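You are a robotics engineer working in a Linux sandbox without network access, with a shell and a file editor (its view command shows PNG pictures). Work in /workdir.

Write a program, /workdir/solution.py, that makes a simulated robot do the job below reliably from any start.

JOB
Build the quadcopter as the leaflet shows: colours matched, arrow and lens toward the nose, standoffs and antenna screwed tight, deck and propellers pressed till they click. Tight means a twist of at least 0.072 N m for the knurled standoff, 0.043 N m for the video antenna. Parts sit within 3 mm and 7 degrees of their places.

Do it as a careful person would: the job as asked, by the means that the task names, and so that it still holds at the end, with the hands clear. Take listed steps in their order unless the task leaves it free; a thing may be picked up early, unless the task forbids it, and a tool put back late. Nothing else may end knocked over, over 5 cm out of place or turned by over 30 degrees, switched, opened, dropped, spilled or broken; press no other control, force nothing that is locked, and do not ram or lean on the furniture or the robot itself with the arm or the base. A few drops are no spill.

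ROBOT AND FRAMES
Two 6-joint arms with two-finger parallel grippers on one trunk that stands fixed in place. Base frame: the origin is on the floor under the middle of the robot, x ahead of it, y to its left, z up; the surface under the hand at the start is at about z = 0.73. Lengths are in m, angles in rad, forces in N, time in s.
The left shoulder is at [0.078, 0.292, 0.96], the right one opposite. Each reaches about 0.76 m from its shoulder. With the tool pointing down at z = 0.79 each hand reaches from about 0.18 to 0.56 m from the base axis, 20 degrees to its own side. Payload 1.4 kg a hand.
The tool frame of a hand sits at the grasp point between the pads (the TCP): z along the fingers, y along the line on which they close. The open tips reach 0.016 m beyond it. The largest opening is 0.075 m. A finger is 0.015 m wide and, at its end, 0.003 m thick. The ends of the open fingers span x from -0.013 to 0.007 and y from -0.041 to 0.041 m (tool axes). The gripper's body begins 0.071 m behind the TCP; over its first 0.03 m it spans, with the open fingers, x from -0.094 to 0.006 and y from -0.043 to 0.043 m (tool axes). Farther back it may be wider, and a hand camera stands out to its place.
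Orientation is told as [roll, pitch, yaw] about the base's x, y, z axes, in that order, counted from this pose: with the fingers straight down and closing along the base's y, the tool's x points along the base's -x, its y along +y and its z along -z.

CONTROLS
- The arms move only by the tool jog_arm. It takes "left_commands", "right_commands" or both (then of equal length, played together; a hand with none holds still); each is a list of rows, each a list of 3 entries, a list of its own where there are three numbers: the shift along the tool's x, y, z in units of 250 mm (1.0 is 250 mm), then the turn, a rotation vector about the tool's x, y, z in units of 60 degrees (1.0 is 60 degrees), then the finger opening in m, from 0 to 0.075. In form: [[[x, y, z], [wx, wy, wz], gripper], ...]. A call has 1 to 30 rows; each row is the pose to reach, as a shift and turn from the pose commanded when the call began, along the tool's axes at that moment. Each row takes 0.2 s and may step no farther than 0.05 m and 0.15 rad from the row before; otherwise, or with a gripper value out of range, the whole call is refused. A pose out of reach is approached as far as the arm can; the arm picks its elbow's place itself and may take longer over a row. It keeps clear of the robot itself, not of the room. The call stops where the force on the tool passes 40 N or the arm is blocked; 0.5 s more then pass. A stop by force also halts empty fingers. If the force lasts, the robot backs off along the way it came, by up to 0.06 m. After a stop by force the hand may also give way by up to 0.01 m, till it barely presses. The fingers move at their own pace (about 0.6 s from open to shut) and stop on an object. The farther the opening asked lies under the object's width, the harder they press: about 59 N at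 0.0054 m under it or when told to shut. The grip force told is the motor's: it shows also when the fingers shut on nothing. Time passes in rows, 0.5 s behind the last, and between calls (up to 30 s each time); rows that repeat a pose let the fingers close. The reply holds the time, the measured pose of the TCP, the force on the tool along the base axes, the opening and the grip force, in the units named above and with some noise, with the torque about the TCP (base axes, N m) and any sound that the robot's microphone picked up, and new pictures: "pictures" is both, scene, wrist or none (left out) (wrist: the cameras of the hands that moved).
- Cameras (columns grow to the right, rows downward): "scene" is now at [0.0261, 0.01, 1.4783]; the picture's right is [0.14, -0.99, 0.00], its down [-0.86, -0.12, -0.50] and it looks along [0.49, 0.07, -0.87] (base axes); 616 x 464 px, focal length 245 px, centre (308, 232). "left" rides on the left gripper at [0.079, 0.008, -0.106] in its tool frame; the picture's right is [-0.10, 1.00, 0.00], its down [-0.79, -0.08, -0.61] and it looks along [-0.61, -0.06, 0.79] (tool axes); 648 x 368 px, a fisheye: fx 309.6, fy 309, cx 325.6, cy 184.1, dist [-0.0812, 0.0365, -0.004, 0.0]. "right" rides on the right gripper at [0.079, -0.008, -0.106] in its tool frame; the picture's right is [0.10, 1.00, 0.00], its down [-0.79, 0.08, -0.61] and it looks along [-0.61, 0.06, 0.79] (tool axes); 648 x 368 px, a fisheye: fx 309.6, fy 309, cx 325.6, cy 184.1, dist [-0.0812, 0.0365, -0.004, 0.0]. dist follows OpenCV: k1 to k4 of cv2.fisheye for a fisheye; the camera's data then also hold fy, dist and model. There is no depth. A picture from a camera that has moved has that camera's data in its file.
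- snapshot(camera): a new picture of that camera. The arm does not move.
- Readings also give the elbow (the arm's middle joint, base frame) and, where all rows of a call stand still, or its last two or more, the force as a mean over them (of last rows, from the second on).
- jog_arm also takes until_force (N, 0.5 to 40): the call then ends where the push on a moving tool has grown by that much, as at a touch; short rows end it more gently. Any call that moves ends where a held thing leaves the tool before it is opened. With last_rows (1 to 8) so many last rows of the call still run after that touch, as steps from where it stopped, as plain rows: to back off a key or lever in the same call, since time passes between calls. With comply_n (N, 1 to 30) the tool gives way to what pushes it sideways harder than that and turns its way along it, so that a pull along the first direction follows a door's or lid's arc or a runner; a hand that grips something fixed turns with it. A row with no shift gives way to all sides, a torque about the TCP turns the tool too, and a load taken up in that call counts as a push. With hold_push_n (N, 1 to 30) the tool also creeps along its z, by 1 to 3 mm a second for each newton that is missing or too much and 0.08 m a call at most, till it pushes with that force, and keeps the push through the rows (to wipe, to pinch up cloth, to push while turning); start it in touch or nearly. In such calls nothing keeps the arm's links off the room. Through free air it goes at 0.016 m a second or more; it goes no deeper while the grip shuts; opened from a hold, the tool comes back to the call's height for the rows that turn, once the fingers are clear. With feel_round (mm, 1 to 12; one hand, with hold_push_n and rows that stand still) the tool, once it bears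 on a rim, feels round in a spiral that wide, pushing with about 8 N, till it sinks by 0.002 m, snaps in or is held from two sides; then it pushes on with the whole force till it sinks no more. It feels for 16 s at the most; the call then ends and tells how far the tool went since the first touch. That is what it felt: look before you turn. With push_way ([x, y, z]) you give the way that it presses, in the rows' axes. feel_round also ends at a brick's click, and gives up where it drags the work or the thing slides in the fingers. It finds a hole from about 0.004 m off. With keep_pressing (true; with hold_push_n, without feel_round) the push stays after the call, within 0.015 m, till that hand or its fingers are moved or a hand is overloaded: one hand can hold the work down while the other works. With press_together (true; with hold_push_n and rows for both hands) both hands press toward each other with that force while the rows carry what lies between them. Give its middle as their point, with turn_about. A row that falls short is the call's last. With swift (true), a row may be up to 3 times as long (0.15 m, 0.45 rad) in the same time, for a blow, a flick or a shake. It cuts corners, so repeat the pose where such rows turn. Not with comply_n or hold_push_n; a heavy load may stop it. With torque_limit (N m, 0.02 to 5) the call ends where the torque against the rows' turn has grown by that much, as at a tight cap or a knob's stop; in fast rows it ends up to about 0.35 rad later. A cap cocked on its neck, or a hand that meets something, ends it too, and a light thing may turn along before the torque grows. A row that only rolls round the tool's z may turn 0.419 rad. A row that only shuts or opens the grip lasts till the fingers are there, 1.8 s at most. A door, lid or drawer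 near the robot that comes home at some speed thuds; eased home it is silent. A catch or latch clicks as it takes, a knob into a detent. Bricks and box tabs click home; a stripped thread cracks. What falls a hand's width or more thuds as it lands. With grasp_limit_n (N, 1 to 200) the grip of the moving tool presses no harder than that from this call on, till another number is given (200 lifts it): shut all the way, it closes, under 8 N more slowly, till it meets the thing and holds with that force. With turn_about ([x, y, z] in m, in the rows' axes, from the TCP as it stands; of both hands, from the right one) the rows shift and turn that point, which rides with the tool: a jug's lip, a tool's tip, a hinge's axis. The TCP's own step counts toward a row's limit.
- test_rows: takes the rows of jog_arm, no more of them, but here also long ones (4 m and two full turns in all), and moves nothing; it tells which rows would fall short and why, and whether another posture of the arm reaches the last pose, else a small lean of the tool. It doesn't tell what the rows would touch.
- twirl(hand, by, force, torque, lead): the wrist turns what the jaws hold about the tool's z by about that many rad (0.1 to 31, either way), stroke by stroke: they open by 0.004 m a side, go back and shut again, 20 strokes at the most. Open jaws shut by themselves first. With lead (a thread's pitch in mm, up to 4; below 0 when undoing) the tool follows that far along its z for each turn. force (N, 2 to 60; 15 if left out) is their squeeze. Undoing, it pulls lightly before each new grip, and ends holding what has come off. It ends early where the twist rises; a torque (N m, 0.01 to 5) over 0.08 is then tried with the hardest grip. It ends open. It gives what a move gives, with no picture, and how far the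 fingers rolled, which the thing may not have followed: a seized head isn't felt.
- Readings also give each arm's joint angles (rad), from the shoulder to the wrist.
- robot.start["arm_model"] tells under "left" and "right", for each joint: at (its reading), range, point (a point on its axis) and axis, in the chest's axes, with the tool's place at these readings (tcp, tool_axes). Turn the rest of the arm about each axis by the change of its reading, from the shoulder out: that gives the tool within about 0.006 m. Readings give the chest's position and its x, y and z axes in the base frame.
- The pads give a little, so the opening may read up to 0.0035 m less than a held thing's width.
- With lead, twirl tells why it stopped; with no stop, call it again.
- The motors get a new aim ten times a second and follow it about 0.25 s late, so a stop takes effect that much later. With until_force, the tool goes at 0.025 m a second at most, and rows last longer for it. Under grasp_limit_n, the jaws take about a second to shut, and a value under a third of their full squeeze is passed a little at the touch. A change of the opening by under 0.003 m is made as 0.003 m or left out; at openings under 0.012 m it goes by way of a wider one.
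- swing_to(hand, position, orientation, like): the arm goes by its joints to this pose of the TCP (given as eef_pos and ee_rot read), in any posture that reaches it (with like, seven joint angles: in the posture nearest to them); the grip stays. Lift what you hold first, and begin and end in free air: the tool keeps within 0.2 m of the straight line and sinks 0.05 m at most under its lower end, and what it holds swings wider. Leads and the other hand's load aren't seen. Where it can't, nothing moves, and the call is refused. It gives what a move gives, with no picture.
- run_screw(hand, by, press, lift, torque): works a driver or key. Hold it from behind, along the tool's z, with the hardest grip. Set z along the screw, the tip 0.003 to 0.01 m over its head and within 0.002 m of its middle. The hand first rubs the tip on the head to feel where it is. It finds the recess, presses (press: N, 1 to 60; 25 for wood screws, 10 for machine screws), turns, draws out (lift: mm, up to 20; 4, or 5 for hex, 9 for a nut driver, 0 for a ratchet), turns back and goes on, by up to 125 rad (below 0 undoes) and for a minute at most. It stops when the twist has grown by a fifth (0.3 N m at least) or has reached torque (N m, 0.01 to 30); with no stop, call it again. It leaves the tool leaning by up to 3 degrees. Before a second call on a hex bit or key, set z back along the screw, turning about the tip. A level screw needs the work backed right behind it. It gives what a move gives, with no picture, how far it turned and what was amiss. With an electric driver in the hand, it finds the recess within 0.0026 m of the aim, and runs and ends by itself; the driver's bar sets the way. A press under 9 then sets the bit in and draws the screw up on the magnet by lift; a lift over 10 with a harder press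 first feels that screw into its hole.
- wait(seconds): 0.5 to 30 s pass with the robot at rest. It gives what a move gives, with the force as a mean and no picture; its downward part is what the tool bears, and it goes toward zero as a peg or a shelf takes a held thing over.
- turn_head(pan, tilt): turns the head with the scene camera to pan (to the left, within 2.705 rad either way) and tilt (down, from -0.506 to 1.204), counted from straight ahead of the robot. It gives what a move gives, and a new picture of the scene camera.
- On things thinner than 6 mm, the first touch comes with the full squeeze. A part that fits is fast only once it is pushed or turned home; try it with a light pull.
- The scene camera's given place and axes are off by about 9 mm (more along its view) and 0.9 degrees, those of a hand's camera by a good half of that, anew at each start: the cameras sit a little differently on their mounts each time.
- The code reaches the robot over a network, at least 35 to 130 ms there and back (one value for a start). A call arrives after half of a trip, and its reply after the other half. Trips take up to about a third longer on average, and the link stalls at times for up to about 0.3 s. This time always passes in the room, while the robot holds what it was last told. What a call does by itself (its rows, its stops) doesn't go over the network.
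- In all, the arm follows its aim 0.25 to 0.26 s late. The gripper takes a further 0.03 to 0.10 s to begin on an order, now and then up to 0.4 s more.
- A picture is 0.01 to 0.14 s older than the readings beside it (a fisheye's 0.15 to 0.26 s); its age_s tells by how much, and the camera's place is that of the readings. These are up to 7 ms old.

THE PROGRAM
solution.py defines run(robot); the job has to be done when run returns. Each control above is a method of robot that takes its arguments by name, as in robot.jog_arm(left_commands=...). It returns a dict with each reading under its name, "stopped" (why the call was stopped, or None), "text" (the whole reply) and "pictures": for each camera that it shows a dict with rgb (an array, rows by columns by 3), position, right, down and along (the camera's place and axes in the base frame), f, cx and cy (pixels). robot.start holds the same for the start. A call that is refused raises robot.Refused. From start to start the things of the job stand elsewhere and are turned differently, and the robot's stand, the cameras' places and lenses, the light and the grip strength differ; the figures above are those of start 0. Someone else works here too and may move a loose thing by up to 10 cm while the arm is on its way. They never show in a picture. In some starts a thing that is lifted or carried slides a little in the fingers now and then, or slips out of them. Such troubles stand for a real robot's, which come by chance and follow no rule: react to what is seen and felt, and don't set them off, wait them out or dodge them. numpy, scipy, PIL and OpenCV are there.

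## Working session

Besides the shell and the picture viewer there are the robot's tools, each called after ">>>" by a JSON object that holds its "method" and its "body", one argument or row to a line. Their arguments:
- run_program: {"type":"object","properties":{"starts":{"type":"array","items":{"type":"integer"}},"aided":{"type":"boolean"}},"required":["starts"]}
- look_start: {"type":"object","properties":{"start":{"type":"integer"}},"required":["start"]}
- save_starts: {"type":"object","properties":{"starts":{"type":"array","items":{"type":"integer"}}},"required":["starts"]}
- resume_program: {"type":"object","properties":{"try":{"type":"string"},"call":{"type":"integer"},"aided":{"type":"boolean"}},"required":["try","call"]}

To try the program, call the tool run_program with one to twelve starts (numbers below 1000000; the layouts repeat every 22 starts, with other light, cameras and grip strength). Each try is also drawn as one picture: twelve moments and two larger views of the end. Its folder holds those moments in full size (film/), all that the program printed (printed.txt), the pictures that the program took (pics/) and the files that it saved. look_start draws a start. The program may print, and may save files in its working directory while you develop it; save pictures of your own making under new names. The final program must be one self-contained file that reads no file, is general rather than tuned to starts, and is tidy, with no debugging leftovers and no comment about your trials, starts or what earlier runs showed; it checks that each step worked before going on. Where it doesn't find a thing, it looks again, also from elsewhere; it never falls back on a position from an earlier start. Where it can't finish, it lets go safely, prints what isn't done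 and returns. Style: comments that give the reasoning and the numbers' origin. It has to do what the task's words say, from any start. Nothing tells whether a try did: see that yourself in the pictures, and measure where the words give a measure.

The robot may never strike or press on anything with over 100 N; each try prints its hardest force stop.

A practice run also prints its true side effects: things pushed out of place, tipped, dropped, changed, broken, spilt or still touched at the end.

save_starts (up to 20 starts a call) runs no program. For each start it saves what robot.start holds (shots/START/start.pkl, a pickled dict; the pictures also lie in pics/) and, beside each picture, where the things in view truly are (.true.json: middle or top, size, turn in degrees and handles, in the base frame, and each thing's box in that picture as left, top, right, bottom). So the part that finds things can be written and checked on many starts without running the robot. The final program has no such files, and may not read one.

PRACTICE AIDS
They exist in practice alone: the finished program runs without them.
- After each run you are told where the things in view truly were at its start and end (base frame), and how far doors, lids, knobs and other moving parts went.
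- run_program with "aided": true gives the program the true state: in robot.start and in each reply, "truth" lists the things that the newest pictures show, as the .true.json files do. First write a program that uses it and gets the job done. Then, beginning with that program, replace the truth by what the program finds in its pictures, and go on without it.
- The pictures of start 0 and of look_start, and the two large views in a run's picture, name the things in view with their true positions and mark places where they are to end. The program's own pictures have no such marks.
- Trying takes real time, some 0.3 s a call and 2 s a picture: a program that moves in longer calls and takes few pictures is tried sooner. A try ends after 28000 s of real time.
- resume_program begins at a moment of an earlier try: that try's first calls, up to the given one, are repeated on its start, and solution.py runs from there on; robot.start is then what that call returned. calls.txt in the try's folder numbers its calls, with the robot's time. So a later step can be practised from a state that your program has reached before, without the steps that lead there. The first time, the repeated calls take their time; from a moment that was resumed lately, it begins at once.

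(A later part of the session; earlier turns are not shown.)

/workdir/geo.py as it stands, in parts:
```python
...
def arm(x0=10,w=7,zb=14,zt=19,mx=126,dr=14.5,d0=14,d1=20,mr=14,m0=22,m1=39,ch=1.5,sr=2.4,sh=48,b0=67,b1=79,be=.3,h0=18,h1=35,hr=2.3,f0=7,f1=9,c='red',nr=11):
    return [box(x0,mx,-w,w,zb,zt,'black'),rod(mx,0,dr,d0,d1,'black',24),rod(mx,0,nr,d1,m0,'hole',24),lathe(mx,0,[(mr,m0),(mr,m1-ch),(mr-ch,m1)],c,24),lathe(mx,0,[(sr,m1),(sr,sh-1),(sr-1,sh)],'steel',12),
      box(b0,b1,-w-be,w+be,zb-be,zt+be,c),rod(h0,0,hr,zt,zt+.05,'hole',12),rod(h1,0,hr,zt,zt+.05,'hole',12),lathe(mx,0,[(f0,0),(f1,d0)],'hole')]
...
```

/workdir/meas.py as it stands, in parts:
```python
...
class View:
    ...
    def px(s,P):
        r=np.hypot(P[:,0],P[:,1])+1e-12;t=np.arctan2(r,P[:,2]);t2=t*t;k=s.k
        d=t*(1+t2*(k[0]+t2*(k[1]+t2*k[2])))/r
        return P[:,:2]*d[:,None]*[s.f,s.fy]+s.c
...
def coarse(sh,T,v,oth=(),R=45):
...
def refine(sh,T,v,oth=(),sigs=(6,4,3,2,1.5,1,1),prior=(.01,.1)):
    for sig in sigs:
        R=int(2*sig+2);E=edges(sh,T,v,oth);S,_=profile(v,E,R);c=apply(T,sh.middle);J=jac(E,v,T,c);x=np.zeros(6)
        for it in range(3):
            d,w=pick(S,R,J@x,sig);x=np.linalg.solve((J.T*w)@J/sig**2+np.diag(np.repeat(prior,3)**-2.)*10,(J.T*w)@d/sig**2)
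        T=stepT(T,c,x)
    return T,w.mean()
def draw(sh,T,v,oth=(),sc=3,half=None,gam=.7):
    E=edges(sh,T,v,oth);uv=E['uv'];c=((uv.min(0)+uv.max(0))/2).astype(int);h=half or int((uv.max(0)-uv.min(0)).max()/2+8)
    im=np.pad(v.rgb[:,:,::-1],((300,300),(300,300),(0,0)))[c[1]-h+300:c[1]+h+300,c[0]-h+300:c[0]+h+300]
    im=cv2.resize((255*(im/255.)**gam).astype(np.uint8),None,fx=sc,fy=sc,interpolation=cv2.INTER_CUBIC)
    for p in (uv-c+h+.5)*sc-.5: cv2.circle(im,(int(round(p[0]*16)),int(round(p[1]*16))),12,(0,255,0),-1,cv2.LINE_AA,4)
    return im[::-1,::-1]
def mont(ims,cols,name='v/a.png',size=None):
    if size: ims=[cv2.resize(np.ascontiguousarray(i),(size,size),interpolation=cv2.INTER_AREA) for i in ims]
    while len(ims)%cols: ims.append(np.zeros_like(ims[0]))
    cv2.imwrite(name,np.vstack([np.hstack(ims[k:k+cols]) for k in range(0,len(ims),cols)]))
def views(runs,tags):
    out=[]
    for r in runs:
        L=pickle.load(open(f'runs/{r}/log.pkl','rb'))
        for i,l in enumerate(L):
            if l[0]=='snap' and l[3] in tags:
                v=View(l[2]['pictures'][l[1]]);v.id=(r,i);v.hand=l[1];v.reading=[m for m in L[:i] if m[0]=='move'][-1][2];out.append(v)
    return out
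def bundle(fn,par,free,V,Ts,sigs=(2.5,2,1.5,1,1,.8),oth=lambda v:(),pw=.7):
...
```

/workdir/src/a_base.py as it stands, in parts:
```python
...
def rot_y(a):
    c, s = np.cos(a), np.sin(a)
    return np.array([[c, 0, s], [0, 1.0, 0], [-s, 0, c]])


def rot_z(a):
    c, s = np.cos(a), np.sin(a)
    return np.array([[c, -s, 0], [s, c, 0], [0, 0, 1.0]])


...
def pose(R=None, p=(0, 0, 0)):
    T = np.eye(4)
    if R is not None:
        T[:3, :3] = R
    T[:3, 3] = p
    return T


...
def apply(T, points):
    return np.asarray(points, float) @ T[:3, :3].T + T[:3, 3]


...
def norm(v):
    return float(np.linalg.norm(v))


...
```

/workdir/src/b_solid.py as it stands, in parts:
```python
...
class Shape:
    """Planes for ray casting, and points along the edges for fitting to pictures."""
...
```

```bash
cd /workdir; cat geo.py meas.py
```

```text
# parametric models for measuring
exec(open('src/a_base.py').read())
PAINTS={'table':(1,1,1),'black':(.42,.45,.55),'orange':(1.15,.65,.3),'red':(1.2,.4,.42),'blue':(.3,.6,1.2),'steel':(1.1,1.1,1.2),'brass':(1.1,.85,.3),
'grey':(.95,1,1.2),'green':(.3,.7,.55),'purple':(.6,.38,1.),'white':(1.25,1.3,1.45),'yellow':(1.1,.9,.25),'teal':(.4,.95,.95),'hole':(.2,.2,.2),'finger':(.45,.46,.52),'slate':(.55,.58,.7)}
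PAINT_NO={k:i for i,k in enumerate(PAINTS)}
exec(open('src/b_solid.py').read())
DIAG=[np.pi/4+k*np.pi/2 for k in range(4)]
def frame(bw=32,by=34,ny=42.5,nw=18,ty=-88,hy=78,zb=11,zt=14,sr=33.94,sh=30.5,srad=2,pr=17,ph=21,prad=1.6,p0=10,p1=38.2,pw=6.1,
          cx=12,c0=49,c1=73,cw=2.5,ch=23,rx=14,r0=-63,r1=-45,rw=2.5,rh=22,ay=-79,ar=6,ah=18,a2=2.7,a2h=24,fr=6,fp=34,fh=18.4,e0=66,e1=-74,ew=12,el=5):
    S=[prism([(s*x,t*y) for s in(1,-1) for t in(1,-1) for x,y in((bw,by),(nw,ny))],zb,zt,'black'),box(-nw,nw,ty,hy,zb,zt,'black')]
    for k,a in enumerate(DIAG):
        R=rot_z(a)
        S+=[turned(s,R) for s in(box(p0,p1,-pw,pw,zt,zt+.1,('red','blue')[k%2]),lathe(sr,0,[(srad,zt),(srad,sh-1),(srad-1,sh)],'steel',12),lathe(pr,0,[(prad,zt),(prad,ph-1),(prad-1,ph)],'steel',12),rod(fp,0,fr,0,zb,'hole'))]
    S+=[box(-ew,ew,e-el,e+el,0,zb,'hole') for e in(e0,e1)]+[box(-cx,cx,c1,c1+cw,zt,fh,'orange')]+fence(cx,c0,c1,cw,zt,ch,'orange')[:3]+fence(rx,r0,r1,rw,zt,rh,'orange')
    S+=[rod(0,ay,ar,zt,ah,'brass'),rod(0,ay,a2,ah,a2h,'brass',12)]
    return S
def arm(x0=10,w=7,zb=14,zt=19,mx=126,dr=14.5,d0=14,d1=20,mr=14,m0=22,m1=39,ch=1.5,sr=2.4,sh=48,b0=67,b1=79,be=.3,h0=18,h1=35,hr=2.3,f0=7,f1=9,c='red',nr=11):
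    return [box(x0,mx,-w,w,zb,zt,'black'),rod(mx,0,dr,d0,d1,'black',24),rod(mx,0,nr,d1,m0,'hole',24),lathe(mx,0,[(mr,m0),(mr,m1-ch),(mr-ch,m1)],c,24),lathe(mx,0,[(sr,m1),(sr,sh-1),(sr-1,sh)],'steel',12),
      box(b0,b1,-w-be,w+be,zb-be,zt+be,c),rod(h0,0,hr,zt,zt+.05,'hole',12),rod(h1,0,hr,zt,zt+.05,'hole',12),lathe(mx,0,[(f0,0),(f1,d0)],'hole')]
def plate(w=29,t=2.5,hr=2.3,hp=35,pp=18.4,pr=1.3,h=25.5):
    S=[box(-w,w,-w,w,0,t,'grey')]
    for a in DIAG: S+=[turned(s,rot_z(a)) for s in(rod(hp,0,hr,t,t+.05,'hole',12),rod(pp,0,pr,t,h,'steel',12))]
    return S
def deck(w=29,l=33,t=2.5,hp=35,hr=3,x=16,y=31,wl=2.5,h=12.5):
    return [box(-w,w,-l,l,0,t,'black')]+fence(x,-y,y,wl,t,h,'orange')+[turned(rod(hp,0,hr,t,t+.05,'hole',12),rot_z(a)) for a in DIAG]
def green(w=18,t=7,h=8.6,hp=18.4,hr=2):
    return [box(-w,w,-w,w,0,t,'slate'),box(-w,w,-w,w,t,h,'green')]+[turned(rod(hp,0,hr,h,h+.05,'hole',12),rot_z(a)) for a in DIAG]
def fc(w=18,h=12,hp=18.4,hr=2,a0=-15,a1=3,a2=15,aw=3.5,ah=9):
    return [box(-w,w,-w,w,0,h,'purple'),box(-aw,aw,a0,a1,h,h+.1,'white'),prism([(-ah,a1),(ah,a1),(0,a2)],h,h+.1,'white')]+[turned(rod(hp,0,hr,h,h+.05,'hole',12),rot_z(a)) for a in DIAG]
def rbox(x,y,h,e,c):
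    return np.array([(s*(x-a),t*(y-b),z) for s in(1,-1) for t in(1,-1) for a,b,d in((0,e,e),(e,0,e),(e,e,0)) for z in(d,h-d)]),c
def cam(w=11,l=11,h=23,lr=6.5,l1=22,lz=15,nr=5,n1=14):
    R=rot_x(-np.pi/2)
    return [box(-w,w,-l,l,0,h,'white'),turned(rod(0,0,lr,n1,l1,'hole'),R,(0,0,lz)),turned(rod(0,0,nr,l,n1,'hole'),R,(0,0,lz))]
def battery(w=15,l=30,h=27,lw=11,ll=25,e=1.2):
    return [rbox(w,l,h,e,'slate'),box(-lw,lw,-ll,ll,h,h+.1,'white')]
def rx(w=13,l=8,h=19): return [box(-w,w,-l,l,0,h,'yellow')]
def standoff(r=6,h=30,pr=2.3,ph=36,hr=2.2,e=.6):
    return [lathe(0,0,[(r-e,0),(r,e),(r,h-e),(r-e,h)],'brass'),lathe(0,0,[(pr,h),(pr,ph-1),(pr-1,ph)],'steel',12),rod(0,0,hr,-.05,0,'hole',12)]
def prop(r=6.5,h0=13,h=18,r2=3,bz=6,tw=.25,w0=3.5,w1=7.5,x1=25,w2=6.5,x2=43,w3=2,x3=62,c='red'):
    b=np.array([(x,s*w,bz+s*w*tw+d) for x,w in((r-1,w0),(x1,w1),(x2,w2),(x3,w3)) for s in(1,-1) for d in(-.6,.6)])
    return [lathe(0,0,[(r,0),(r,h0),((r+r2)/2+.8,(h0+h)/2+.5),(r2,h)],c),(b,c),turned((b,c),rot_z(np.pi))]
def antenna(nr=6,nh=12,sr=2.5,c0=60,c1=75,cr=7):
    return [rod(0,0,nr,0,nh,'brass'),rod(0,0,sr,nh,c0,'black',12),rod(0,0,cr,c0,c1,'teal')]
def fingers(gap,tx0=-4.5,tx1=6,ty=2.2,tiy=0,ax=6,ay=3,az=-60,bx=-48,by=2,bz=-30,kx=6,ky=25,kz=-48,ox=6,oy=28,oz=-60,bt=10,tz=16,cy=6,cz=-3,cx=6,ex=4.5,ez=14):
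    f=(tz-cz)/(tz-bz);mx=tx0+(bx-tx0)*f;my=tiy+(by-tiy)*f;g=(tz-cz)/(tz-az);iy=tiy+(ay-tiy)*g
    mid=[(mx,my,cz),(mx,my+3,cz),(cx,iy,cz),(cx,cy,cz)]
    P=np.array([(tx0,tiy,tz),(ex,tiy,tz),(tx0,ty,tz),(ex,ty,tz),(tx1,tiy,ez),(tx1,ty+.3,ez)]+mid,float)+[0,gap*500,0]
    Q=np.array(mid+[(ax,ay,az),(bx,by,bz),(bx,by+bt,bz),(kx,ky,kz),(ox,oy,oz),(bx,by+1.5,az),(bx,by+bt+5,az)],float)+[0,gap*500,0]
    return [(X*[1,s,1],'finger') for s in(1,-1) for X in(P,Q)]
exec(open('geo.py').read())
import pickle,inspect
np.set_printoptions(precision=3,suppress=True,linewidth=170)
COL=np.array(list(PAINTS.values()))
class View:
    def __init__(s,p):
        s.rgb=p['rgb'];s.f=p['f'];s.fy=p['fy'];s.c=np.array([p['cx'],p['cy']]);s.k=p['dist']
        U,_,V=np.linalg.svd(np.array([p['right'],p['down'],p['along']]).T);s.T=pose(U@V,p['position'])
        im=s.rgb.astype(np.float32);tab=np.median(im[10:130,150:500].reshape(-1,3),axis=0)
        s.im=cv2.GaussianBlur(im/tab,(0,0),.6)
    def px(s,P):
        r=np.hypot(P[:,0],P[:,1])+1e-12;t=np.arctan2(r,P[:,2]);t2=t*t;k=s.k
        d=t*(1+t2*(k[0]+t2*(k[1]+t2*k[2])))/r
        return P[:,:2]*d[:,None]*[s.f,s.fy]+s.c
def edges(sh,T,v,others=()):
    P=apply(T,sh.points);R=T[:3,:3];d=np.linalg.norm(P,axis=1);r=P/d[:,None]
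    a=((sh.sides[:,0]@R.T)*r).sum(1);b=((sh.sides[:,1]@R.T)*r).sum(1)
    t=sh.tangents@R.T;m=np.cross(r,t);fs=np.linalg.norm(m,axis=1)
    uv=v.px(P)
    i=np.flatnonzero(((a*b<0)|(sh.sharp&(a<0)&(b<0)))&(fs>.3)&(uv[:,0]>3)&(uv[:,0]<644)&(uv[:,1]>3)&(uv[:,1]<364))
    m=m[i]/fs[i,None];r=r[i];d=d[i];P=P[i];n=len(i)
    D,C,N=cast([(sh,T)]+list(others),np.zeros(3),np.vstack([r,unit(r-m*.9/v.f),unit(r+m*.9/v.f)]))
    ca,cb=C[n:2*n],C[2*n:]
    k=(D[:n]>d-.0003)&((ca!=cb)|((N[n:2*n]*N[2*n:]).sum(1)<.7))
    uv=uv[i][k];return dict(i=i[k],P=P[k],m=m[k],d=d[k],ca=ca[k],cb=cb[k],uv=uv,nv=v.px(P[k]+m[k]*d[k,None]/v.f)-uv)
def profile(v,E,R):
    o=np.arange(-R-1,R+1.01,.5);g=(E['uv'][:,None]+E['nv'][:,None]*o[None,:,None]).astype(np.float32)
    I=cv2.remap(v.im,g[...,0],g[...,1],cv2.INTER_CUBIC,borderMode=cv2.BORDER_REPLICATE)
    G=I[:,4:]-I[:,:-4];e=COL[E['cb']]-COL[E['ca']];en=np.linalg.norm(e,axis=1);mag=np.linalg.norm(G,axis=2)+1e-6
    dot=np.maximum(0,(G*unit(e)[:,None]).sum(2))
    S=np.where(en[:,None]>.3,dot*dot/mag/np.maximum(en,.3)[:,None],mag*.5)
    return S,mag
def jac(E,v,T,c):
    w=E['m']*v.f/E['d'][:,None];return np.c_[w,np.cross(E['P']-c,w)]
def pick(S,R,pred,sig):
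    o=np.arange(-R,R+.01,.5);pk=np.zeros(S.shape,bool);pk[:,1:-1]=(S[:,1:-1]>=S[:,:-2])&(S[:,1:-1]>S[:,2:])
    W=np.where(pk,np.minimum(S,.35),0)*np.exp(-.5*((o-pred[:,None])/sig)**2);j=np.clip(W.argmax(1),1,len(o)-2);a=np.arange(len(j))
    l,c,r=S[a,j-1],S[a,j],S[a,j+1];return o[j]+np.clip(.25*(l-r)/np.minimum(l-2*c+r,-1e-6),-.5,.5),W[a,j]/.35
def stepT(T,c,x): return pose(None,c+x[:3])@pose(rot_of(x[3:]))@pose(None,-c)@T
def coarse(sh,T,v,oth=(),R=45):
    E=edges(sh,T,v,oth);S,_=profile(v,E,R);S=np.minimum(S,.4);S=maximum_filter1d(S,9,axis=1)
    c=apply(T,sh.middle);r=unit(c);a=unit(np.cross(r,[0,1,0]));b=np.cross(r,a)
    # 2D shift, true lookups
    best=None
    for dx in range(-R,R+1,3):
        for dy in range(-R,R+1,3):
            g=(E['uv']+[dx,dy])
            pts=np.stack([g-E['nv']*2,g+E['nv']*2]).astype(np.float32)
            I=cv2.remap(v.im,pts[...,0],pts[...,1],cv2.INTER_LINEAR,borderMode=cv2.BORDER_REPLICATE)
            sc=-np.minimum(np.linalg.norm(I[0]-COL[E['ca']],axis=1)+np.linalg.norm(I[1]-COL[E['cb']],axis=1),1.2).mean()+np.clip(((I[1]-I[0])*unit(COL[E['cb']]-COL[E['ca']])).sum(1),-.5,.5).mean()
            if best is None or sc>best[0]: best=(sc,dx,dy)
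    uv=v.px(c[None])[0];J=np.array([v.px((c+k*1e-4)[None])[0]-uv for k in(a,b)]).T/1e-4;s=np.linalg.solve(J,best[1:])
    return shifted(T,a*s[0]+b*s[1])
def refine(sh,T,v,oth=(),sigs=(6,4,3,2,1.5,1,1),prior=(.01,.1)):
    for sig in sigs:
        R=int(2*sig+2);E=edges(sh,T,v,oth);S,_=profile(v,E,R);c=apply(T,sh.middle);J=jac(E,v,T,c);x=np.zeros(6)
        for it in range(3):
            d,w=pick(S,R,J@x,sig);x=np.linalg.solve((J.T*w)@J/sig**2+np.diag(np.repeat(prior,3)**-2.)*10,(J.T*w)@d/sig**2)
        T=stepT(T,c,x)
    return T,w.mean()
def draw(sh,T,v,oth=(),sc=3,half=None,gam=.7):
    E=edges(sh,T,v,oth);uv=E['uv'];c=((uv.min(0)+uv.max(0))/2).astype(int);h=half or int((uv.max(0)-uv.min(0)).max()/2+8)
    im=np.pad(v.rgb[:,:,::-1],((300,300),(300,300),(0,0)))[c[1]-h+300:c[1]+h+300,c[0]-h+300:c[0]+h+300]
    im=cv2.resize((255*(im/255.)**gam).astype(np.uint8),None,fx=sc,fy=sc,interpolation=cv2.INTER_CUBIC)
    for p in (uv-c+h+.5)*sc-.5: cv2.circle(im,(int(round(p[0]*16)),int(round(p[1]*16))),12,(0,255,0),-1,cv2.LINE_AA,4)
    return im[::-1,::-1]
def mont(ims,cols,name='v/a.png',size=None):
    if size: ims=[cv2.resize(np.ascontiguousarray(i),(size,size),interpolation=cv2.INTER_AREA) for i in ims]
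    while len(ims)%cols: ims.append(np.zeros_like(ims[0]))
    cv2.imwrite(name,np.vstack([np.hstack(ims[k:k+cols]) for k in range(0,len(ims),cols)]))
def views(runs,tags):
    out=[]
    for r in runs:
        L=pickle.load(open(f'runs/{r}/log.pkl','rb'))
        for i,l in enumerate(L):
            if l[0]=='snap' and l[3] in tags:
                v=View(l[2]['pictures'][l[1]]);v.id=(r,i);v.hand=l[1];v.reading=[m for m in L[:i] if m[0]=='move'][-1][2];out.append(v)
    return out
def bundle(fn,par,free,V,Ts,sigs=(2.5,2,1.5,1,1,.8),oth=lambda v:(),pw=.7):
    par={**{k:p.default for k,p in inspect.signature(fn).parameters.items()},**par};n=len(free)
    for sig in sigs:
        sh=Shape(fn(**par));dP=[]
        for k in free:
            C=(np.vstack([p for p,_ in fn(**{**par,k:par[k]+.01})])*MM-sh.corners)/.01
            dP.append(C[sh.ends[:,0]]*(1-sh.part)+C[sh.ends[:,1]]*sh.part)
        dP=np.array(dP);H=np.eye(n)/pw**2;g=np.zeros(n);back=[];res=[]
        for v,T in zip(V,Ts):
            R=int(2*sig+2);E=edges(sh,T,v,oth(v));S,_=profile(v,E,R);c=apply(T,sh.middle);J=jac(E,v,T,c);d,w=pick(S,R,np.zeros(len(J)),sig)
            res.append(np.sqrt((w*d*d).sum()/w.sum()))
            K=((dP[:,E['i']]@T[:3,:3].T)*J[:,:3]).sum(2).T
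            A=np.linalg.inv((J.T*w)@J+np.diag(np.repeat([.01,.1],3)**-2.)*10);B=(J.T*w)@K;b=(J.T*w)@d
            H+=(K.T*w)@K-B.T@A@B;g+=(K.T*w)@d-B.T@A@b;back.append((A,B,b,c))
        x=np.linalg.solve(H,g)
        for k,dx in zip(free,x): par[k]+=dx
        Ts=[stepT(T,c,A@(b-B@x)) for T,(A,B,b,c) in zip(Ts,back)]
    print(fn.__name__,'rms %.2f'%np.mean(res),', '.join('%s=%.2f'%(k,par[k]) for k in free))
    return par,Ts
```

View /workdir/start0/pics/000_scene.png

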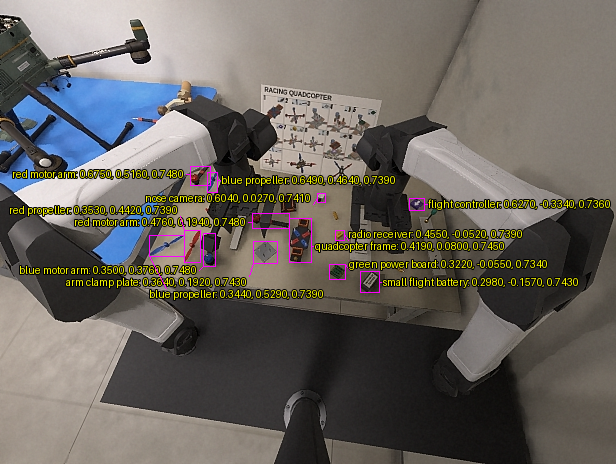

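```bash
cd /workdir; cat crop.py mont.py grid.py lst.py fing.py ex1.py; ls shots/0 shots/0/pics runs/005_start12 runs/005_start12/film | head -60
```

```text
from lib0 import *
import sys
L=pickle.load(open(sys.argv[1]+'/log.pkl','rb'))
names=sys.argv[2].split(',');sc=float(sys.argv[3]);cols=int(sys.argv[4]);x0,x1,y0,y1=map(int,sys.argv[5:9])
ims=[]
for i,l in enumerate(L):
    if l[0]=='snap' and l[3] in names:
        im=l[2]['pictures'][l[1]]['rgb'][y0:y1,x0:x1][::-1,::-1,::-1]
        im=cv2.resize(im,None,fx=sc,fy=sc,interpolation=cv2.INTER_CUBIC)
        im=(255*(im/255.)**.75).astype(np.uint8)
        cv2.putText(im,'%d %s'%(i,l[3]),(4,14),0,.5,(0,255,255),1);ims.append(im)
while len(ims)%cols: ims.append(np.zeros_like(ims[0]))
cv2.imwrite('v/a.png',np.vstack([np.hstack(ims[k:k+cols]) for k in range(0,len(ims),cols)]))
import sys,cv2,numpy as np
# mont.py out scale cols rot files...
out,sc,cols,rot=sys.argv[1],float(sys.argv[2]),int(sys.argv[3]),int(sys.argv[4])
ims=[]
for f in sys.argv[5:]:
    im=cv2.imread(f)
    if rot: im=im[::-1,::-1].copy()
    im=cv2.resize(im,None,fx=sc,fy=sc,interpolation=cv2.INTER_CUBIC if sc>1 else cv2.INTER_AREA)
    cv2.putText(im,f.split('/')[-1][:-4],(4,14),0,.5,(0,255,255),1)
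    ims.append(im)
H=max(i.shape[0] for i in ims);W=max(i.shape[1] for i in ims)
ims=[np.pad(i,((0,H-i.shape[0]),(0,W-i.shape[1]),(0,0))) for i in ims]
while len(ims)%cols: ims.append(np.zeros_like(ims[0]))
cv2.imwrite(out,np.vstack([np.hstack(ims[k:k+cols]) for k in range(0,len(ims),cols)]))
from lib0 import *
import sys
st=pickle.load(open(f'shots/{sys.argv[1]}/start.pkl','rb'))
p=st['pictures']['scene']
im=cv2.resize(p['rgb'][120:340,120:520,::-1],None,fx=3,fy=3,interpolation=cv2.INTER_CUBIC)
def pr(X):
    d=X-p['position'];return int(((d@p['right'])/(d@p['along'])*p['f']+p['cx']-120+.5)*3),int(((d@p['down'])/(d@p['along'])*p['f']+p['cy']-120+.5)*3)
for x in np.arange(.2,.81,.1):
    for y in np.arange(-.6,.61,.1):
        c=pr(np.array([x,y,.73]));cv2.circle(im,c,2,(0,255,0),-1)
        if abs(y)<.01: cv2.putText(im,'%.1f'%x,c,0,.5,(0,255,0))
        if abs(x-.2)<.01: cv2.putText(im,'%.1f'%y,c,0,.5,(0,255,0))
cv2.imwrite('v/b.png',im)
import json,glob,sys
for s in range(20):
    seen={}
    for c in ('scene','left','right'):
        d=json.load(open(f'shots/{s}/pics/000_{c}.true.json'))
        for t in d['things']:
            seen[(t['name'],tuple(t['centre']))]=t
    print('== start',s)
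    for k,t in sorted(seen.items()):
        print('  ',t['name'],t['centre'],t['size'],t['yaw'],t['tilt'],{a:b for a,b in t.items() if a not in('name','centre','size','yaw','tilt','box','foot_top_z')})
exec(open('meas.py').read())
def T_of(r,h): return pose(Rotation.from_euler('xyz',r[h+'_ee_rot']).as_matrix()@np.diag([-1,1,-1]),r[h+'_eef_pos'])
G={}
for s in range(20):
    st=pickle.load(open(f'shots/{s}/start.pkl','rb'))
    for h in('left','right'):
        v=View(st['pictures'][h]);v.gap=st[h+'_finger_gap'];v.nom=inv(v.T)@T_of(st,h);G[s,h]=[v]
for v in views(['006_start7'],['gap0.075','gap0.05','gap0.03','gap0.012']):
    v.gap=v.reading[v.hand+'_finger_gap'];G[7,v.hand].append(v)
for r in(12,34,56):
  for v in views([f'005_start{r}'],['deck','battery','arm'])[::3]:
    v.gap=v.reading[v.hand+'_finger_gap'];v.nom=inv(v.T)@T_of(v.reading,v.hand);G.setdefault((r,v.hand),[]).append(v)
NOM={}
for h in('left','right'):
    A=[G[s,h][0].nom for s in range(20)];NOM[h]=pose(Rotation.from_matrix([a[:3,:3] for a in A]).mean().as_matrix(),np.mean([a[:3,3] for a in A],0));print(h,repr(inv(NOM[h]).round(5).tolist()))
for k,v in enumerate(views(['006_start7'],['grip'])):
    v.gap=.05;v.nom=inv(v.T)@T_of(v.reading,'left');G['o',k]=[v]
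def fe(sh,T,v,own):
    E=edges(sh,T,v);k=(E['ca']!=E['cb'])&(sh.points[E['i'],2]>(-.052 if own else -.05))&(sh.points[E['i'],0]>-.04)
    return {a:b[k] for a,b in E.items()}
par={k:p.default for k,p in list(inspect.signature(fingers).parameters.items())[1:]}
Ts={}
for g,V in G.items():
    v=V[0];sh=Shape(fingers(v.gap));T=NOM[g[1]] if g[0]!='o' else v.nom
    best=[]
    for dx in range(-21,22,3):
        for dy in range(-15,16,3):
            T1=T@pose(None,[dx*MM,dy*MM,0]) if g[0]!='o' else shifted(T,[dx*MM,dy*MM,0])
            if not best: E0=fe(sh,T,v,g[0]!='o')
            uv=v.px(apply(T1,sh.points[E0['i']]));pts=np.stack([uv-E0['nv']*4,uv+E0['nv']*4]).astype(np.float32)
            I=cv2.remap(v.im,pts[...,0],pts[...,1],cv2.INTER_LINEAR).mean(2)
            best.append((np.clip((I[1]-I[0])*np.where(E0['cb']==0,1,-1),-.3,.3).mean(),dx,dy,T1))
    Ts[g]=max(best,key=lambda b:b[0])[3]
free=[k for k in par if k not in('tz','tx1','az','bx','ox','oz','bt','ex','ez')];n=len(free)
for it,sig in enumerate((6,5,5,4,4,3,3,3,2,2,2,1.5,1.5,1.5,1,1,1,1,1,1,.8,.8,.8,.8)):
    H=np.eye(n)/1.**2*(1e4 if it<2 else 3);gr=np.zeros(n);back={};res=[];cache={}
    for g,V in G.items():
        T=Ts[g];c=T[:3,3];HH=np.zeros((6+n,6+n));gg=np.zeros(6+n)
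        for v in V:
            key=round(v.gap,4)
            if key not in cache:
                sh=Shape(fingers(v.gap,**par),2);dP=[]
                for k in free:
                    C=(np.vstack([p for p,_ in fingers(v.gap,**{**par,k:par[k]+.01})])*MM-sh.corners)/.01
                    dP.append(C[sh.ends[:,0]]*(1-sh.part)+C[sh.ends[:,1]]*sh.part)
                cache[key]=sh,np.array(dP)
            sh,dP=cache[key]
            R=int(2*sig+2);E=fe(sh,T,v,g[0]!='o');S,_=profile(v,E,R);J=jac(E,v,T,c);d,w=pick(S,R,np.zeros(len(J)),sig);res.append(np.sqrt((w*d*d).sum()/w.sum()))
            K=np.c_[J,((dP[:,E['i']]@T[:3,:3].T)*J[:,:3]).sum(2).T];HH+=(K.T*w)@K;gg+=(K.T*w)@d
        nom=NOM[g[1]] if g[0]!='o' else V[0].nom
        W=np.diag(np.repeat([.01,(.5 if g[0]!='o' else 4)*DEG],3)**-2.)*2*sig**2
        A=np.linalg.inv(HH[:6,:6]+W);b=gg[:6]+W@step_between(T,nom);B=HH[:6,6:]
        H+=HH[6:,6:]-B.T@A@B;gr+=gg[6:]-B.T@A@b;back[g]=(A,B,b)
    x=np.linalg.solve(H,gr)
    for k,dx in zip(free,x): par[k]+=dx
    for g,(A,B,b) in back.items(): Ts[g]=moved(Ts[g],A@(b-B@x))
print('rms',np.median(res),np.max(res),', '.join('%s=%.2f'%(k,par[k]) for k in par))
X=np.array([step_between(inv(NOM[g[1]]),inv(Ts[g]))/np.repeat([MM,DEG],3) for g in G if g[0]!='o']);print(X.mean(0),X.std(0))
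for r in(12,34,56): print(r,step_between(inv(NOM['right']),inv(Ts[r,'right']))/np.repeat([MM,DEG],3))
pickle.dump((par,Ts),open('v/fing.pkl','wb'))
mont([draw(Shape(fingers(v.gap,**par),2),Ts[g],v,sc=2) for g,v in(((7,'right'),G[7,'right'][0]),((7,'right'),G[7,'right'][3]),(('o',1),G['o',1][0]),(('o',0),G['o',0][0]))],2,size=700)
def look(h,cam,X):
    best=None
    for yaw in np.arange(-3.1,3.1,.1):
        ray=np.array([-.35,0,.937]);d=X-cam;d/=np.linalg.norm(d)
        ax=np.cross(ray,d);R=Rot.from_rotvec(d*yaw).as_matrix()@Rot.from_rotvec(ax/np.linalg.norm(ax)*np.arccos(ray@d)).as_matrix()
        p=cam-R@[.079,0,-.106]
        if ok(h,p,R,.1):
            c=np.abs(ik(h,p,R)[5])
            if best is None or c<best[0]: best=(c,p,R)
    return best
def run(robot):
    out=open('out.txt','w')
    b=Bot(robot)
    b.jmove('left',[.24,.38,.97],R0); b.jmove('right',[.24,-.38,.97],R0)
    for g in(.075,.05,.03,.012,0):
        for h in('left','right'):
            b.move(h,*b.cmd[h],gap=g,hold=5);b.snap(h,'gap%g'%g);print(h,g,b.last[h+'_finger_gap'],b.last[h+'_finger_force'],file=out)
    b.move('left',*b.cmd['left'],gap=.05);b.move('right',*b.cmd['right'],gap=.075)
    X=np.array([.36,.02,.9])
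    v=look('right',X+[-.03,-.22,.06],X)
    b.jmove('right',v[1],v[2])
    for yaw,pit in((0.8,0),(0,0),(-.8,0),(-1.57,0),(-2.3,0),(-1.57,.5),(-1.57,-.7)):
        R=Rz(yaw)@Ry(pit)@R0;p=X+R[:,2]*.03
        if ok('left',p,R):
            b.jmove('left',p,R,hold=2);b.snap('right','grip')
    b.jmove('left',[.24,.38,.97],R0)
    b.jmove('right',[.36,-.14,.9],R0)
    r=robot.test_rows(right_commands=[[[0,0,.4],[0,0,0],.075],[[.7,0,.4],[0,0,0],.075],[[.9,0,.4],[0,0,0],.075],[[0,0,0],[0,0,0],.075]]);print(r,file=out)
    b.move('right',[.36,-.14,.78],gap=0,hold=3)
    r=b.move('right',[.36,-.14,.72],step=.003,until_force=4);print(r['text'],file=out)
    b.snap('right','touch')
    r=robot.wait(seconds=1);print(r['text'],file=out)
    p=b.cmd['right'][0]
    for dz in(0,.002,.004,.006,.008,.012,.016,.008,0,-.008):
        r=b.move('right',p-[0,0,dz],hold=2);print(dz,r['right_eef_pos'],r['right_ee_rot'],r['right_ft_force'],file=out)
        if dz in(.008,.016): b.snap('right','touch')
    b.move('right',[.36,-.14,.9])
    b.save()
runs/005_start12:
calls.txt
film
film.png
log.pkl
pics
printed.txt
solution.py

runs/005_start12/film:
00_0s.png
01_16s.png
02_33s.png
03_59s.png
04_77s.png
05_93s.png
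06_116s.png
07_142s.png
08_169s.png
09_213s.png
10_251s.png
11_292s.png

shots/0:
pics
start.pkl

shots/0/pics:
000_left.json
000_left.png
000_left.true.json
000_right.json
000_right.png
000_right.true.json
000_scene.json
000_scene.png
000_scene.true.json
```

```bash
cd /workdir; python3 crop.py runs/005_start12 arm 1.0 2 60 600 0 368; python3 - <<'E'
import pickle
for r in ('005_start12','005_start34','005_start56','004_start7'):
    L=pickle.load(open(f'runs/{r}/log.pkl','rb'))
    print(r,[(i,l[3]) for i,l in enumerate(L) if l[0]=='snap'])
E
ls runs/002_start1/pics runs/003_start0/pics | head -50
```

```text
005_start12 [(4, 'arm'), (8, 'arm'), (12, 'arm'), (16, 'arm'), (20, 'arm'), (24, 'prop'), (28, 'prop'), (32, 'prop'), (37, 'frame'), (41, 'frame'), (45, 'frame'), (49, 'frame'), (53, 'frame'), (57, 'frame'), (61, 'deck'), (65, 'deck'), (69, 'deck'), (73, 'deck'), (77, 'battery'), (81, 'battery'), (85, 'battery'), (89, 'battery'), (93, 'cam'), (97, 'cam'), (101, 'cam'), (105, 'plate'), (109, 'plate'), (113, 'plate'), (117, 'plate'), (121, 'plate'), (125, 'standoff'), (129, 'standoff'), (133, 'standoff'), (137, 'green'), (141, 'green'), (145, 'green'), (149, 'green'), (153, 'rx'), (157, 'rx'), (161, 'rx'), (165, 'rack'), (169, 'rack'), (173, 'antenna'), (177, 'antenna'), (184, 'fric0'), (191, 'fric0'), (195, 'fric1'), (202, 'fric1'), (206, 'fric2'), (213, 'fric2'), (217, 'fric3'), (224, 'fric3'), (228, 'fric4'), (235, 'fric4'), (239, 'fric5'), (246, 'fric5')]
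005_start34 [(4, 'arm'), (8, 'arm'), (12, 'arm'), (16, 'arm'), (20, 'arm'), (24, 'prop'), (28, 'prop'), (32, 'prop'), (37, 'frame'), (41, 'frame'), (45, 'frame'), (49, 'frame'), (53, 'frame'), (57, 'frame'), (61, 'deck'), (65, 'deck'), (69, 'deck'), (73, 'deck'), (77, 'battery'), (81, 'battery'), (85, 'battery'), (89, 'battery'), (93, 'cam'), (97, 'cam'), (101, 'cam'), (105, 'plate'), (109, 'plate'), (113, 'plate'), (117, 'plate'), (121, 'plate'), (125, 'standoff'), (129, 'standoff'), (133, 'standoff'), (137, 'green'), (141, 'green'), (145, 'green'), (149, 'green'), (153, 'rx'), (157, 'rx'), (161, 'rx'), (165, 'rack'), (169, 'rack'), (173, 'antenna'), (177, 'antenna'), (184, 'fric0'), (191, 'fric0'), (195, 'fric1'), (202, 'fric1'), (206, 'fric2'), (213, 'fric2'), (217, 'fric3'), (224, 'fric3'), (228, 'fric4'), (235, 'fric4'), (239, 'fric5'), (246, 'fric5')]
005_start56 [(4, 'arm'), (8, 'arm'), (12, 'arm'), (16, 'arm'), (20, 'arm'), (24, 'prop'), (28, 'prop'), (32, 'prop'), (37, 'frame'), (41, 'frame'), (45, 'frame'), (49, 'frame'), (53, 'frame'), (57, 'frame'), (61, 'deck'), (65, 'deck'), (69, 'deck'), (73, 'deck'), (77, 'battery'), (81, 'battery'), (85, 'battery'), (89, 'battery'), (93, 'cam'), (97, 'cam'), (101, 'cam'), (105, 'plate'), (109, 'plate'), (113, 'plate'), (117, 'plate'), (121, 'plate'), (125, 'standoff'), (129, 'standoff'), (133, 'standoff'), (137, 'green'), (141, 'green'), (145, 'green'), (149, 'green'), (153, 'rx'), (157, 'rx'), (161, 'rx'), (165, 'rack'), (169, 'rack'), (173, 'antenna'), (177, 'antenna'), (184, 'fric0'), (191, 'fric0'), (195, 'fric1'), (202, 'fric1'), (206, 'fric2'), (213, 'fric2'), (217, 'fric3'), (224, 'fric3'), (228, 'fric4'), (235, 'fric4'), (239, 'fric5'), (246, 'fric5')]
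004_start7 [(5, 'frame'), (9, 'frame'), (13, 'frame'), (17, 'frame'), (21, 'frame'), (25, 'frame'), (29, 'frame'), (33, 'frame'), (37, 'arm'), (41, 'arm'), (45, 'arm'), (49, 'arm'), (53, 'arm'), (57, 'arm'), (61, 'prop'), (65, 'prop'), (69, 'prop'), (73, 'prop'), (77, 'prop'), (81, 'prop'), (87, 'deck'), (91, 'deck'), (95, 'deck'), (99, 'deck'), (103, 'deck'), (107, 'cam'), (111, 'cam'), (115, 'cam'), (119, 'cam'), (123, 'standoff'), (127, 'standoff'), (131, 'standoff'), (135, 'standoff'), (139, 'fc'), (143, 'fc'), (147, 'fc'), (151, 'fc'), (155, 'plate'), (159, 'plate'), (163, 'plate'), (167, 'plate'), (171, 'plate'), (175, 'battery'), (179, 'battery'), (183, 'battery'), (187, 'rack'), (191, 'rack'), (195, 'rack'), (199, 'antenna'), (203, 'antenna'), (207, 'antenna'), (211, 'green'), (215, 'green'), (219, 'rx'), (223, 'rx')]
runs/002_start1/pics:
000_left.json
000_left.png
000_right.json
000_right.png
000_scene.json
000_scene.png

runs/003_start0/pics:
000_left.json
000_left.png
000_right.json
000_right.png
000_scene.json
000_scene.png
002_scene.json
002_scene.png
004_right.json
004_right.png
006_right.json
006_right.png
008_right.json
008_right.png
011_right.json
011_right.png
013_right.json
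013_right.png
015_right.json
015_right.png
018_right.json
018_right.png
```

View /workdir/v/a.png

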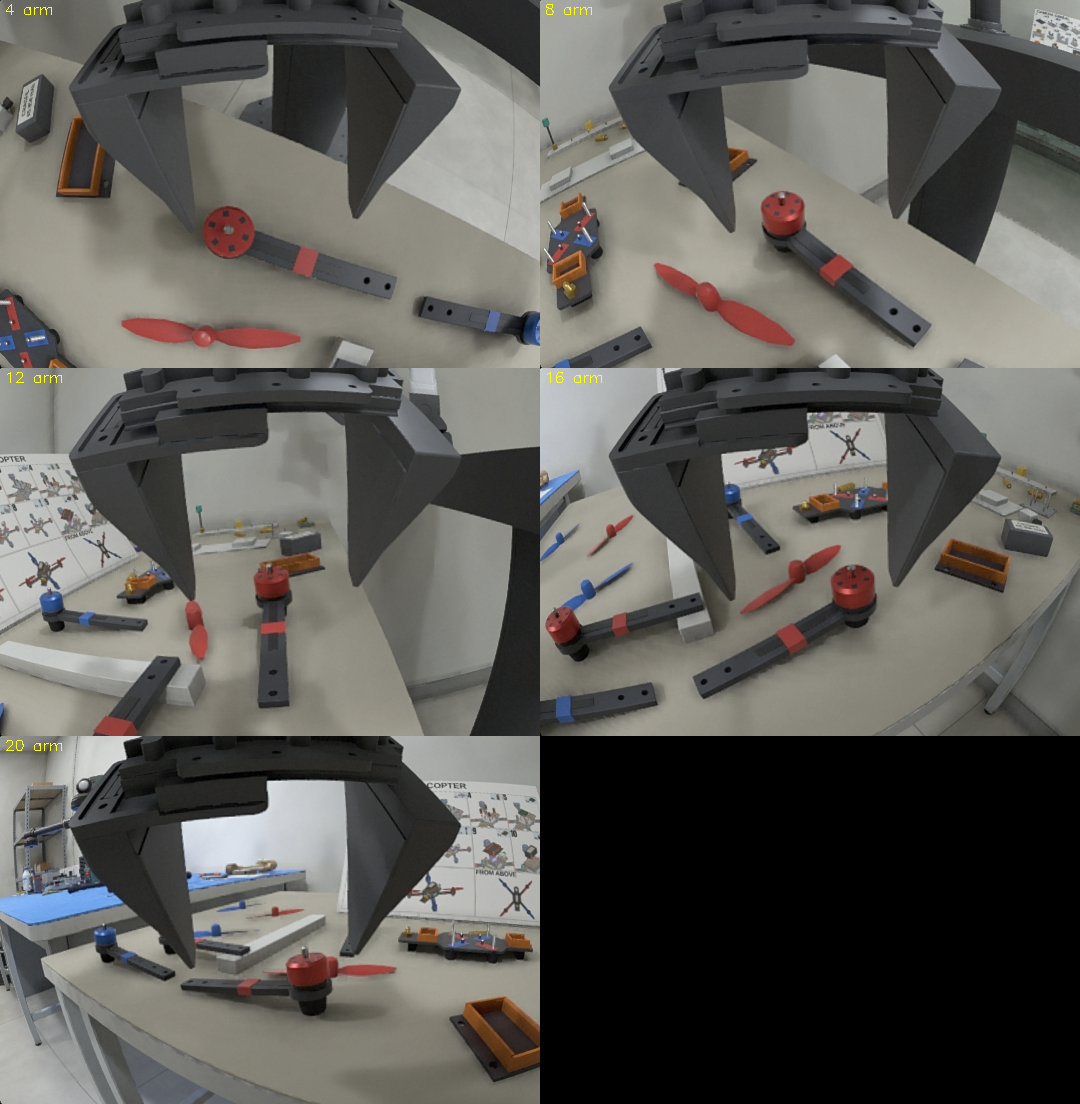

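```bash
cd /workdir; python3 lst.py | awk '/== start (7|12)$/{p=1;print;next} /== start/{p=0} p' | cut -c1-170; cat t.py
```

```text
== start 7
   arm clamp plate [0.536, -0.174, 0.751] [0.058, 0.058, 0.026] -30.0 12 {}
   blue motor arm [0.412, 0.518, 0.748] [0.131, 0.029, 0.048] -9.0 8 {}
   blue motor arm [0.562, 0.06, 0.748] [0.131, 0.029, 0.048] 49.0 8 {}
   blue propeller [0.512, 0.388, 0.739] [0.124, 0.016, 0.018] -92.0 0 {}
   blue propeller [0.559, 0.233, 0.739] [0.124, 0.016, 0.018] -157.0 0 {}
   flight controller [0.357, -0.233, 0.736] [0.036, 0.036, 0.012] -114.0 0 {}
   green power board [0.635, -0.07, 0.734] [0.036, 0.036, 0.009] -172.0 0 {}
   knurled standoff [0.454, 0.004, 0.736] [0.012, 0.012, 0.036] -103.0 90 {}
   nose camera [0.411, 0.065, 0.741] [0.022, 0.033, 0.023] -104.0 0 {}
   quadcopter frame [0.296, 0.143, 0.745] [0.064, 0.166, 0.031] 25.0 0 {}
   radio receiver [0.637, -0.31, 0.739] [0.026, 0.016, 0.019] 3.0 0 {}
   red motor arm [0.396, 0.393, 0.748] [0.131, 0.029, 0.048] 44.0 8 {}
   red motor arm [0.476, 0.164, 0.748] [0.131, 0.029, 0.048] -179.0 8 {}
   red propeller [0.292, 0.382, 0.739] [0.124, 0.016, 0.018] 101.0 0 {}
   red propeller [0.63, 0.547, 0.739] [0.124, 0.016, 0.018] -7.0 0 {}
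   small flight battery [0.576, -0.281, 0.743] [0.03, 0.06, 0.027] -24.0 0 {}
== start 12
   arm clamp plate [0.407, -0.357, 0.743] [0.058, 0.058, 0.026] -86.0 0 {}
   blue motor arm [0.361, 0.252, 0.748] [0.131, 0.029, 0.048] 94.0 8 {}
   blue motor arm [0.556, 0.066, 0.748] [0.131, 0.029, 0.048] 7.0 8 {}
   blue propeller [0.512, 0.256, 0.739] [0.124, 0.016, 0.018] 124.0 0 {}
   blue propeller [0.708, 0.358, 0.739] [0.124, 0.016, 0.018] 159.0 0 {}
   flight controller [0.759, -0.369, 0.736] [0.036, 0.036, 0.012] -141.0 0 {}
   green power board [0.351, -0.451, 0.734] [0.036, 0.036, 0.009] -78.0 0 {}
   knurled standoff [0.362, -0.481, 0.74] [0.012, 0.012, 0.036] -83.0 109 {}
   nose camera [0.378, -0.248, 0.741] [0.022, 0.033, 0.023] 81.0 0 {}
   quadcopter frame [0.542, -0.075, 0.745] [0.064, 0.166, 0.031] -180.0 0 {}
   radio receiver [0.537, -0.551, 0.739] [0.026, 0.016, 0.019] -92.0 0 {}
   red motor arm [0.367, 0.095, 0.748] [0.131, 0.029, 0.048] -85.0 8 {}
   red motor arm [0.425, 0.204, 0.754] [0.131, 0.029, 0.048] 90.0 0 {}
   red propeller [0.44, 0.056, 0.739] [0.124, 0.016, 0.018] 114.0 0 {}
   red propeller [0.661, 0.248, 0.739] [0.124, 0.016, 0.018] -29.0 0 {}
   small flight battery [0.356, -0.188, 0.743] [0.03, 0.06, 0.027] 132.0 0 {}
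exec(open('meas.py').read())
V=views(['006_start7'],['grip']);ims=[]
def T_of(r,h): return pose(Rotation.from_euler('xyz',r[h+'_ee_rot']).as_matrix()@np.diag([-1,1,-1]),r[h+'_eef_pos'])
for k in(1,2,5):
    v=V[k];T=inv(v.T)@T_of(v.reading,'left')
    # rectify onto the plane of the nearer finger's pad
    y=-.025 if (inv(T)[1,3]<0) else .025
    xs,zs=np.meshgrid(np.arange(-110,110,.35),np.arange(-170,40,.35))
    uv=v.px(apply(T,np.c_[xs.ravel()*MM,np.full(xs.size,y),zs.ravel()*MM])).astype(np.float32).reshape(*xs.shape,2)
    im=cv2.remap(v.rgb[:,:,::-1],uv[...,0],uv[...,1],cv2.INTER_CUBIC);im=(255*(im/255.)**.6).astype(np.uint8)
    for x in range(-100,101,20):
        for z in range(-160,41,20): cv2.circle(im,(int((x+110)/.35),int((z+170)/.35)),3 if x==0 and z==0 else 1,(0,255,0),-1)
    ims.append(im);print(inv(T)[:3,3])
mont(ims,3)
```

```bash
cd /workdir; cat > fitp.py <<'E'
exec(open('meas.py').read())
import sys
def W(x,y,yaw,z=.73,tilt=0,off=(0,0,0)): return pose(rot_z(yaw*DEG)@rot_y(-tilt*DEG),(x,y,z))@pose(None,-np.array(off)*MM)
def T_of(r,h): return pose(Rotation.from_euler('xyz',r[h+'_ee_rot']).as_matrix()@np.diag([-1,1,-1]),r[h+'_eef_pos'])
def init(fn,par,sets,tag,minw=.3):
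    sh=Shape(fn(**par));V=[];Ts=[]
    for runs,Tw in sets:
        for v in views(runs,tag):
            T=inv(v.T)@Tw;c=apply(T,sh.middle);uv=v.px(c[None])[0]
            if c[2]<0 or not(30<uv[0]<620 and 10<uv[1]<300) or norm(c)>.3: continue
            T=coarse(sh,T,v);T,w=refine(sh,T,v,prior=(.006,.04))
            if w>minw: V.append(v);Ts.append(T);v.w=w
    print(len(V),'views',[round(v.w,2) for v in V]);return V,Ts
def show(fn,par,V,Ts,idx=None,cols=4,size=300):
    sh=Shape(fn(**par),1.5);idx=idx or range(min(len(V),12));ims=[]
    for i in idx:
        im=np.ascontiguousarray(draw(sh,Ts[i],V[i],sc=4));cv2.putText(im,str(i),(5,30),0,1,(0,255,255),2);ims.append(im)
    mont(ims,cols,size=size)
R12=['005_start12','005_start34','005_start56'];R7=['004_start7']
E
cat > t.py <<'E'
exec(open('fitp.py').read())
par={}
V,Ts=init(arm,par,[(R12,W(.367,.095,-85,.748,8,(75,0,24)))],['arm'])
free='x0 w zb zt dr d0 d1 mr m0 m1 ch sr sh b0 b1 be h0 h1 hr f0 f1 nr'.split()
for k in range(3): par,Ts=bundle(arm,par,free,V,Ts)
pickle.dump((par,Ts),open('v/arm.pkl','wb'))
show(arm,par,V,Ts,[0,1,2,3,4,5],3,460)
E
time python3 t.py
```

```text
15 views [np.float64(0.49), np.float64(0.45), np.float64(0.57), np.float64(0.46), np.float64(0.53), np.float64(0.42), np.float64(0.44), np.float64(0.56), np.float64(0.42), np.float64(0.49), np.float64(0.43), np.float64(0.43), np.float64(0.57), np.float64(0.42), np.float64(0.51)]
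arm rms 0.34 x0=11.89, w=7.77, zb=14.70, zt=20.03, dr=14.58, d0=14.20, d1=19.56, mr=13.36, m0=24.20, m1=39.33, ch=2.36, sr=1.86, sh=46.77, b0=71.61, b1=83.70, be=0.47, h0=17.66, h1=34.33, hr=2.18, f0=8.42, f1=10.93, nr=11.41
arm rms 0.36 x0=11.92, w=7.77, zb=14.70, zt=20.03, dr=14.58, d0=14.20, d1=19.56, mr=13.41, m0=24.26, m1=39.07, ch=2.10, sr=1.91, sh=46.61, b0=71.60, b1=83.69, be=0.49, h0=17.68, h1=34.34, hr=2.18, f0=8.37, f1=10.92, nr=13.60
arm rms 0.37 x0=11.94, w=7.78, zb=14.67, zt=20.01, dr=14.59, d0=14.17, d1=19.54, mr=13.43, m0=24.27, m1=39.05, ch=2.15, sr=1.91, sh=46.56, b0=71.58, b1=83.67, be=0.49, h0=17.69, h1=34.34, hr=2.18, f0=8.36, f1=10.91, nr=13.73
real	0m10.296s
user	0m9.789s
sys	0m0.741s
```

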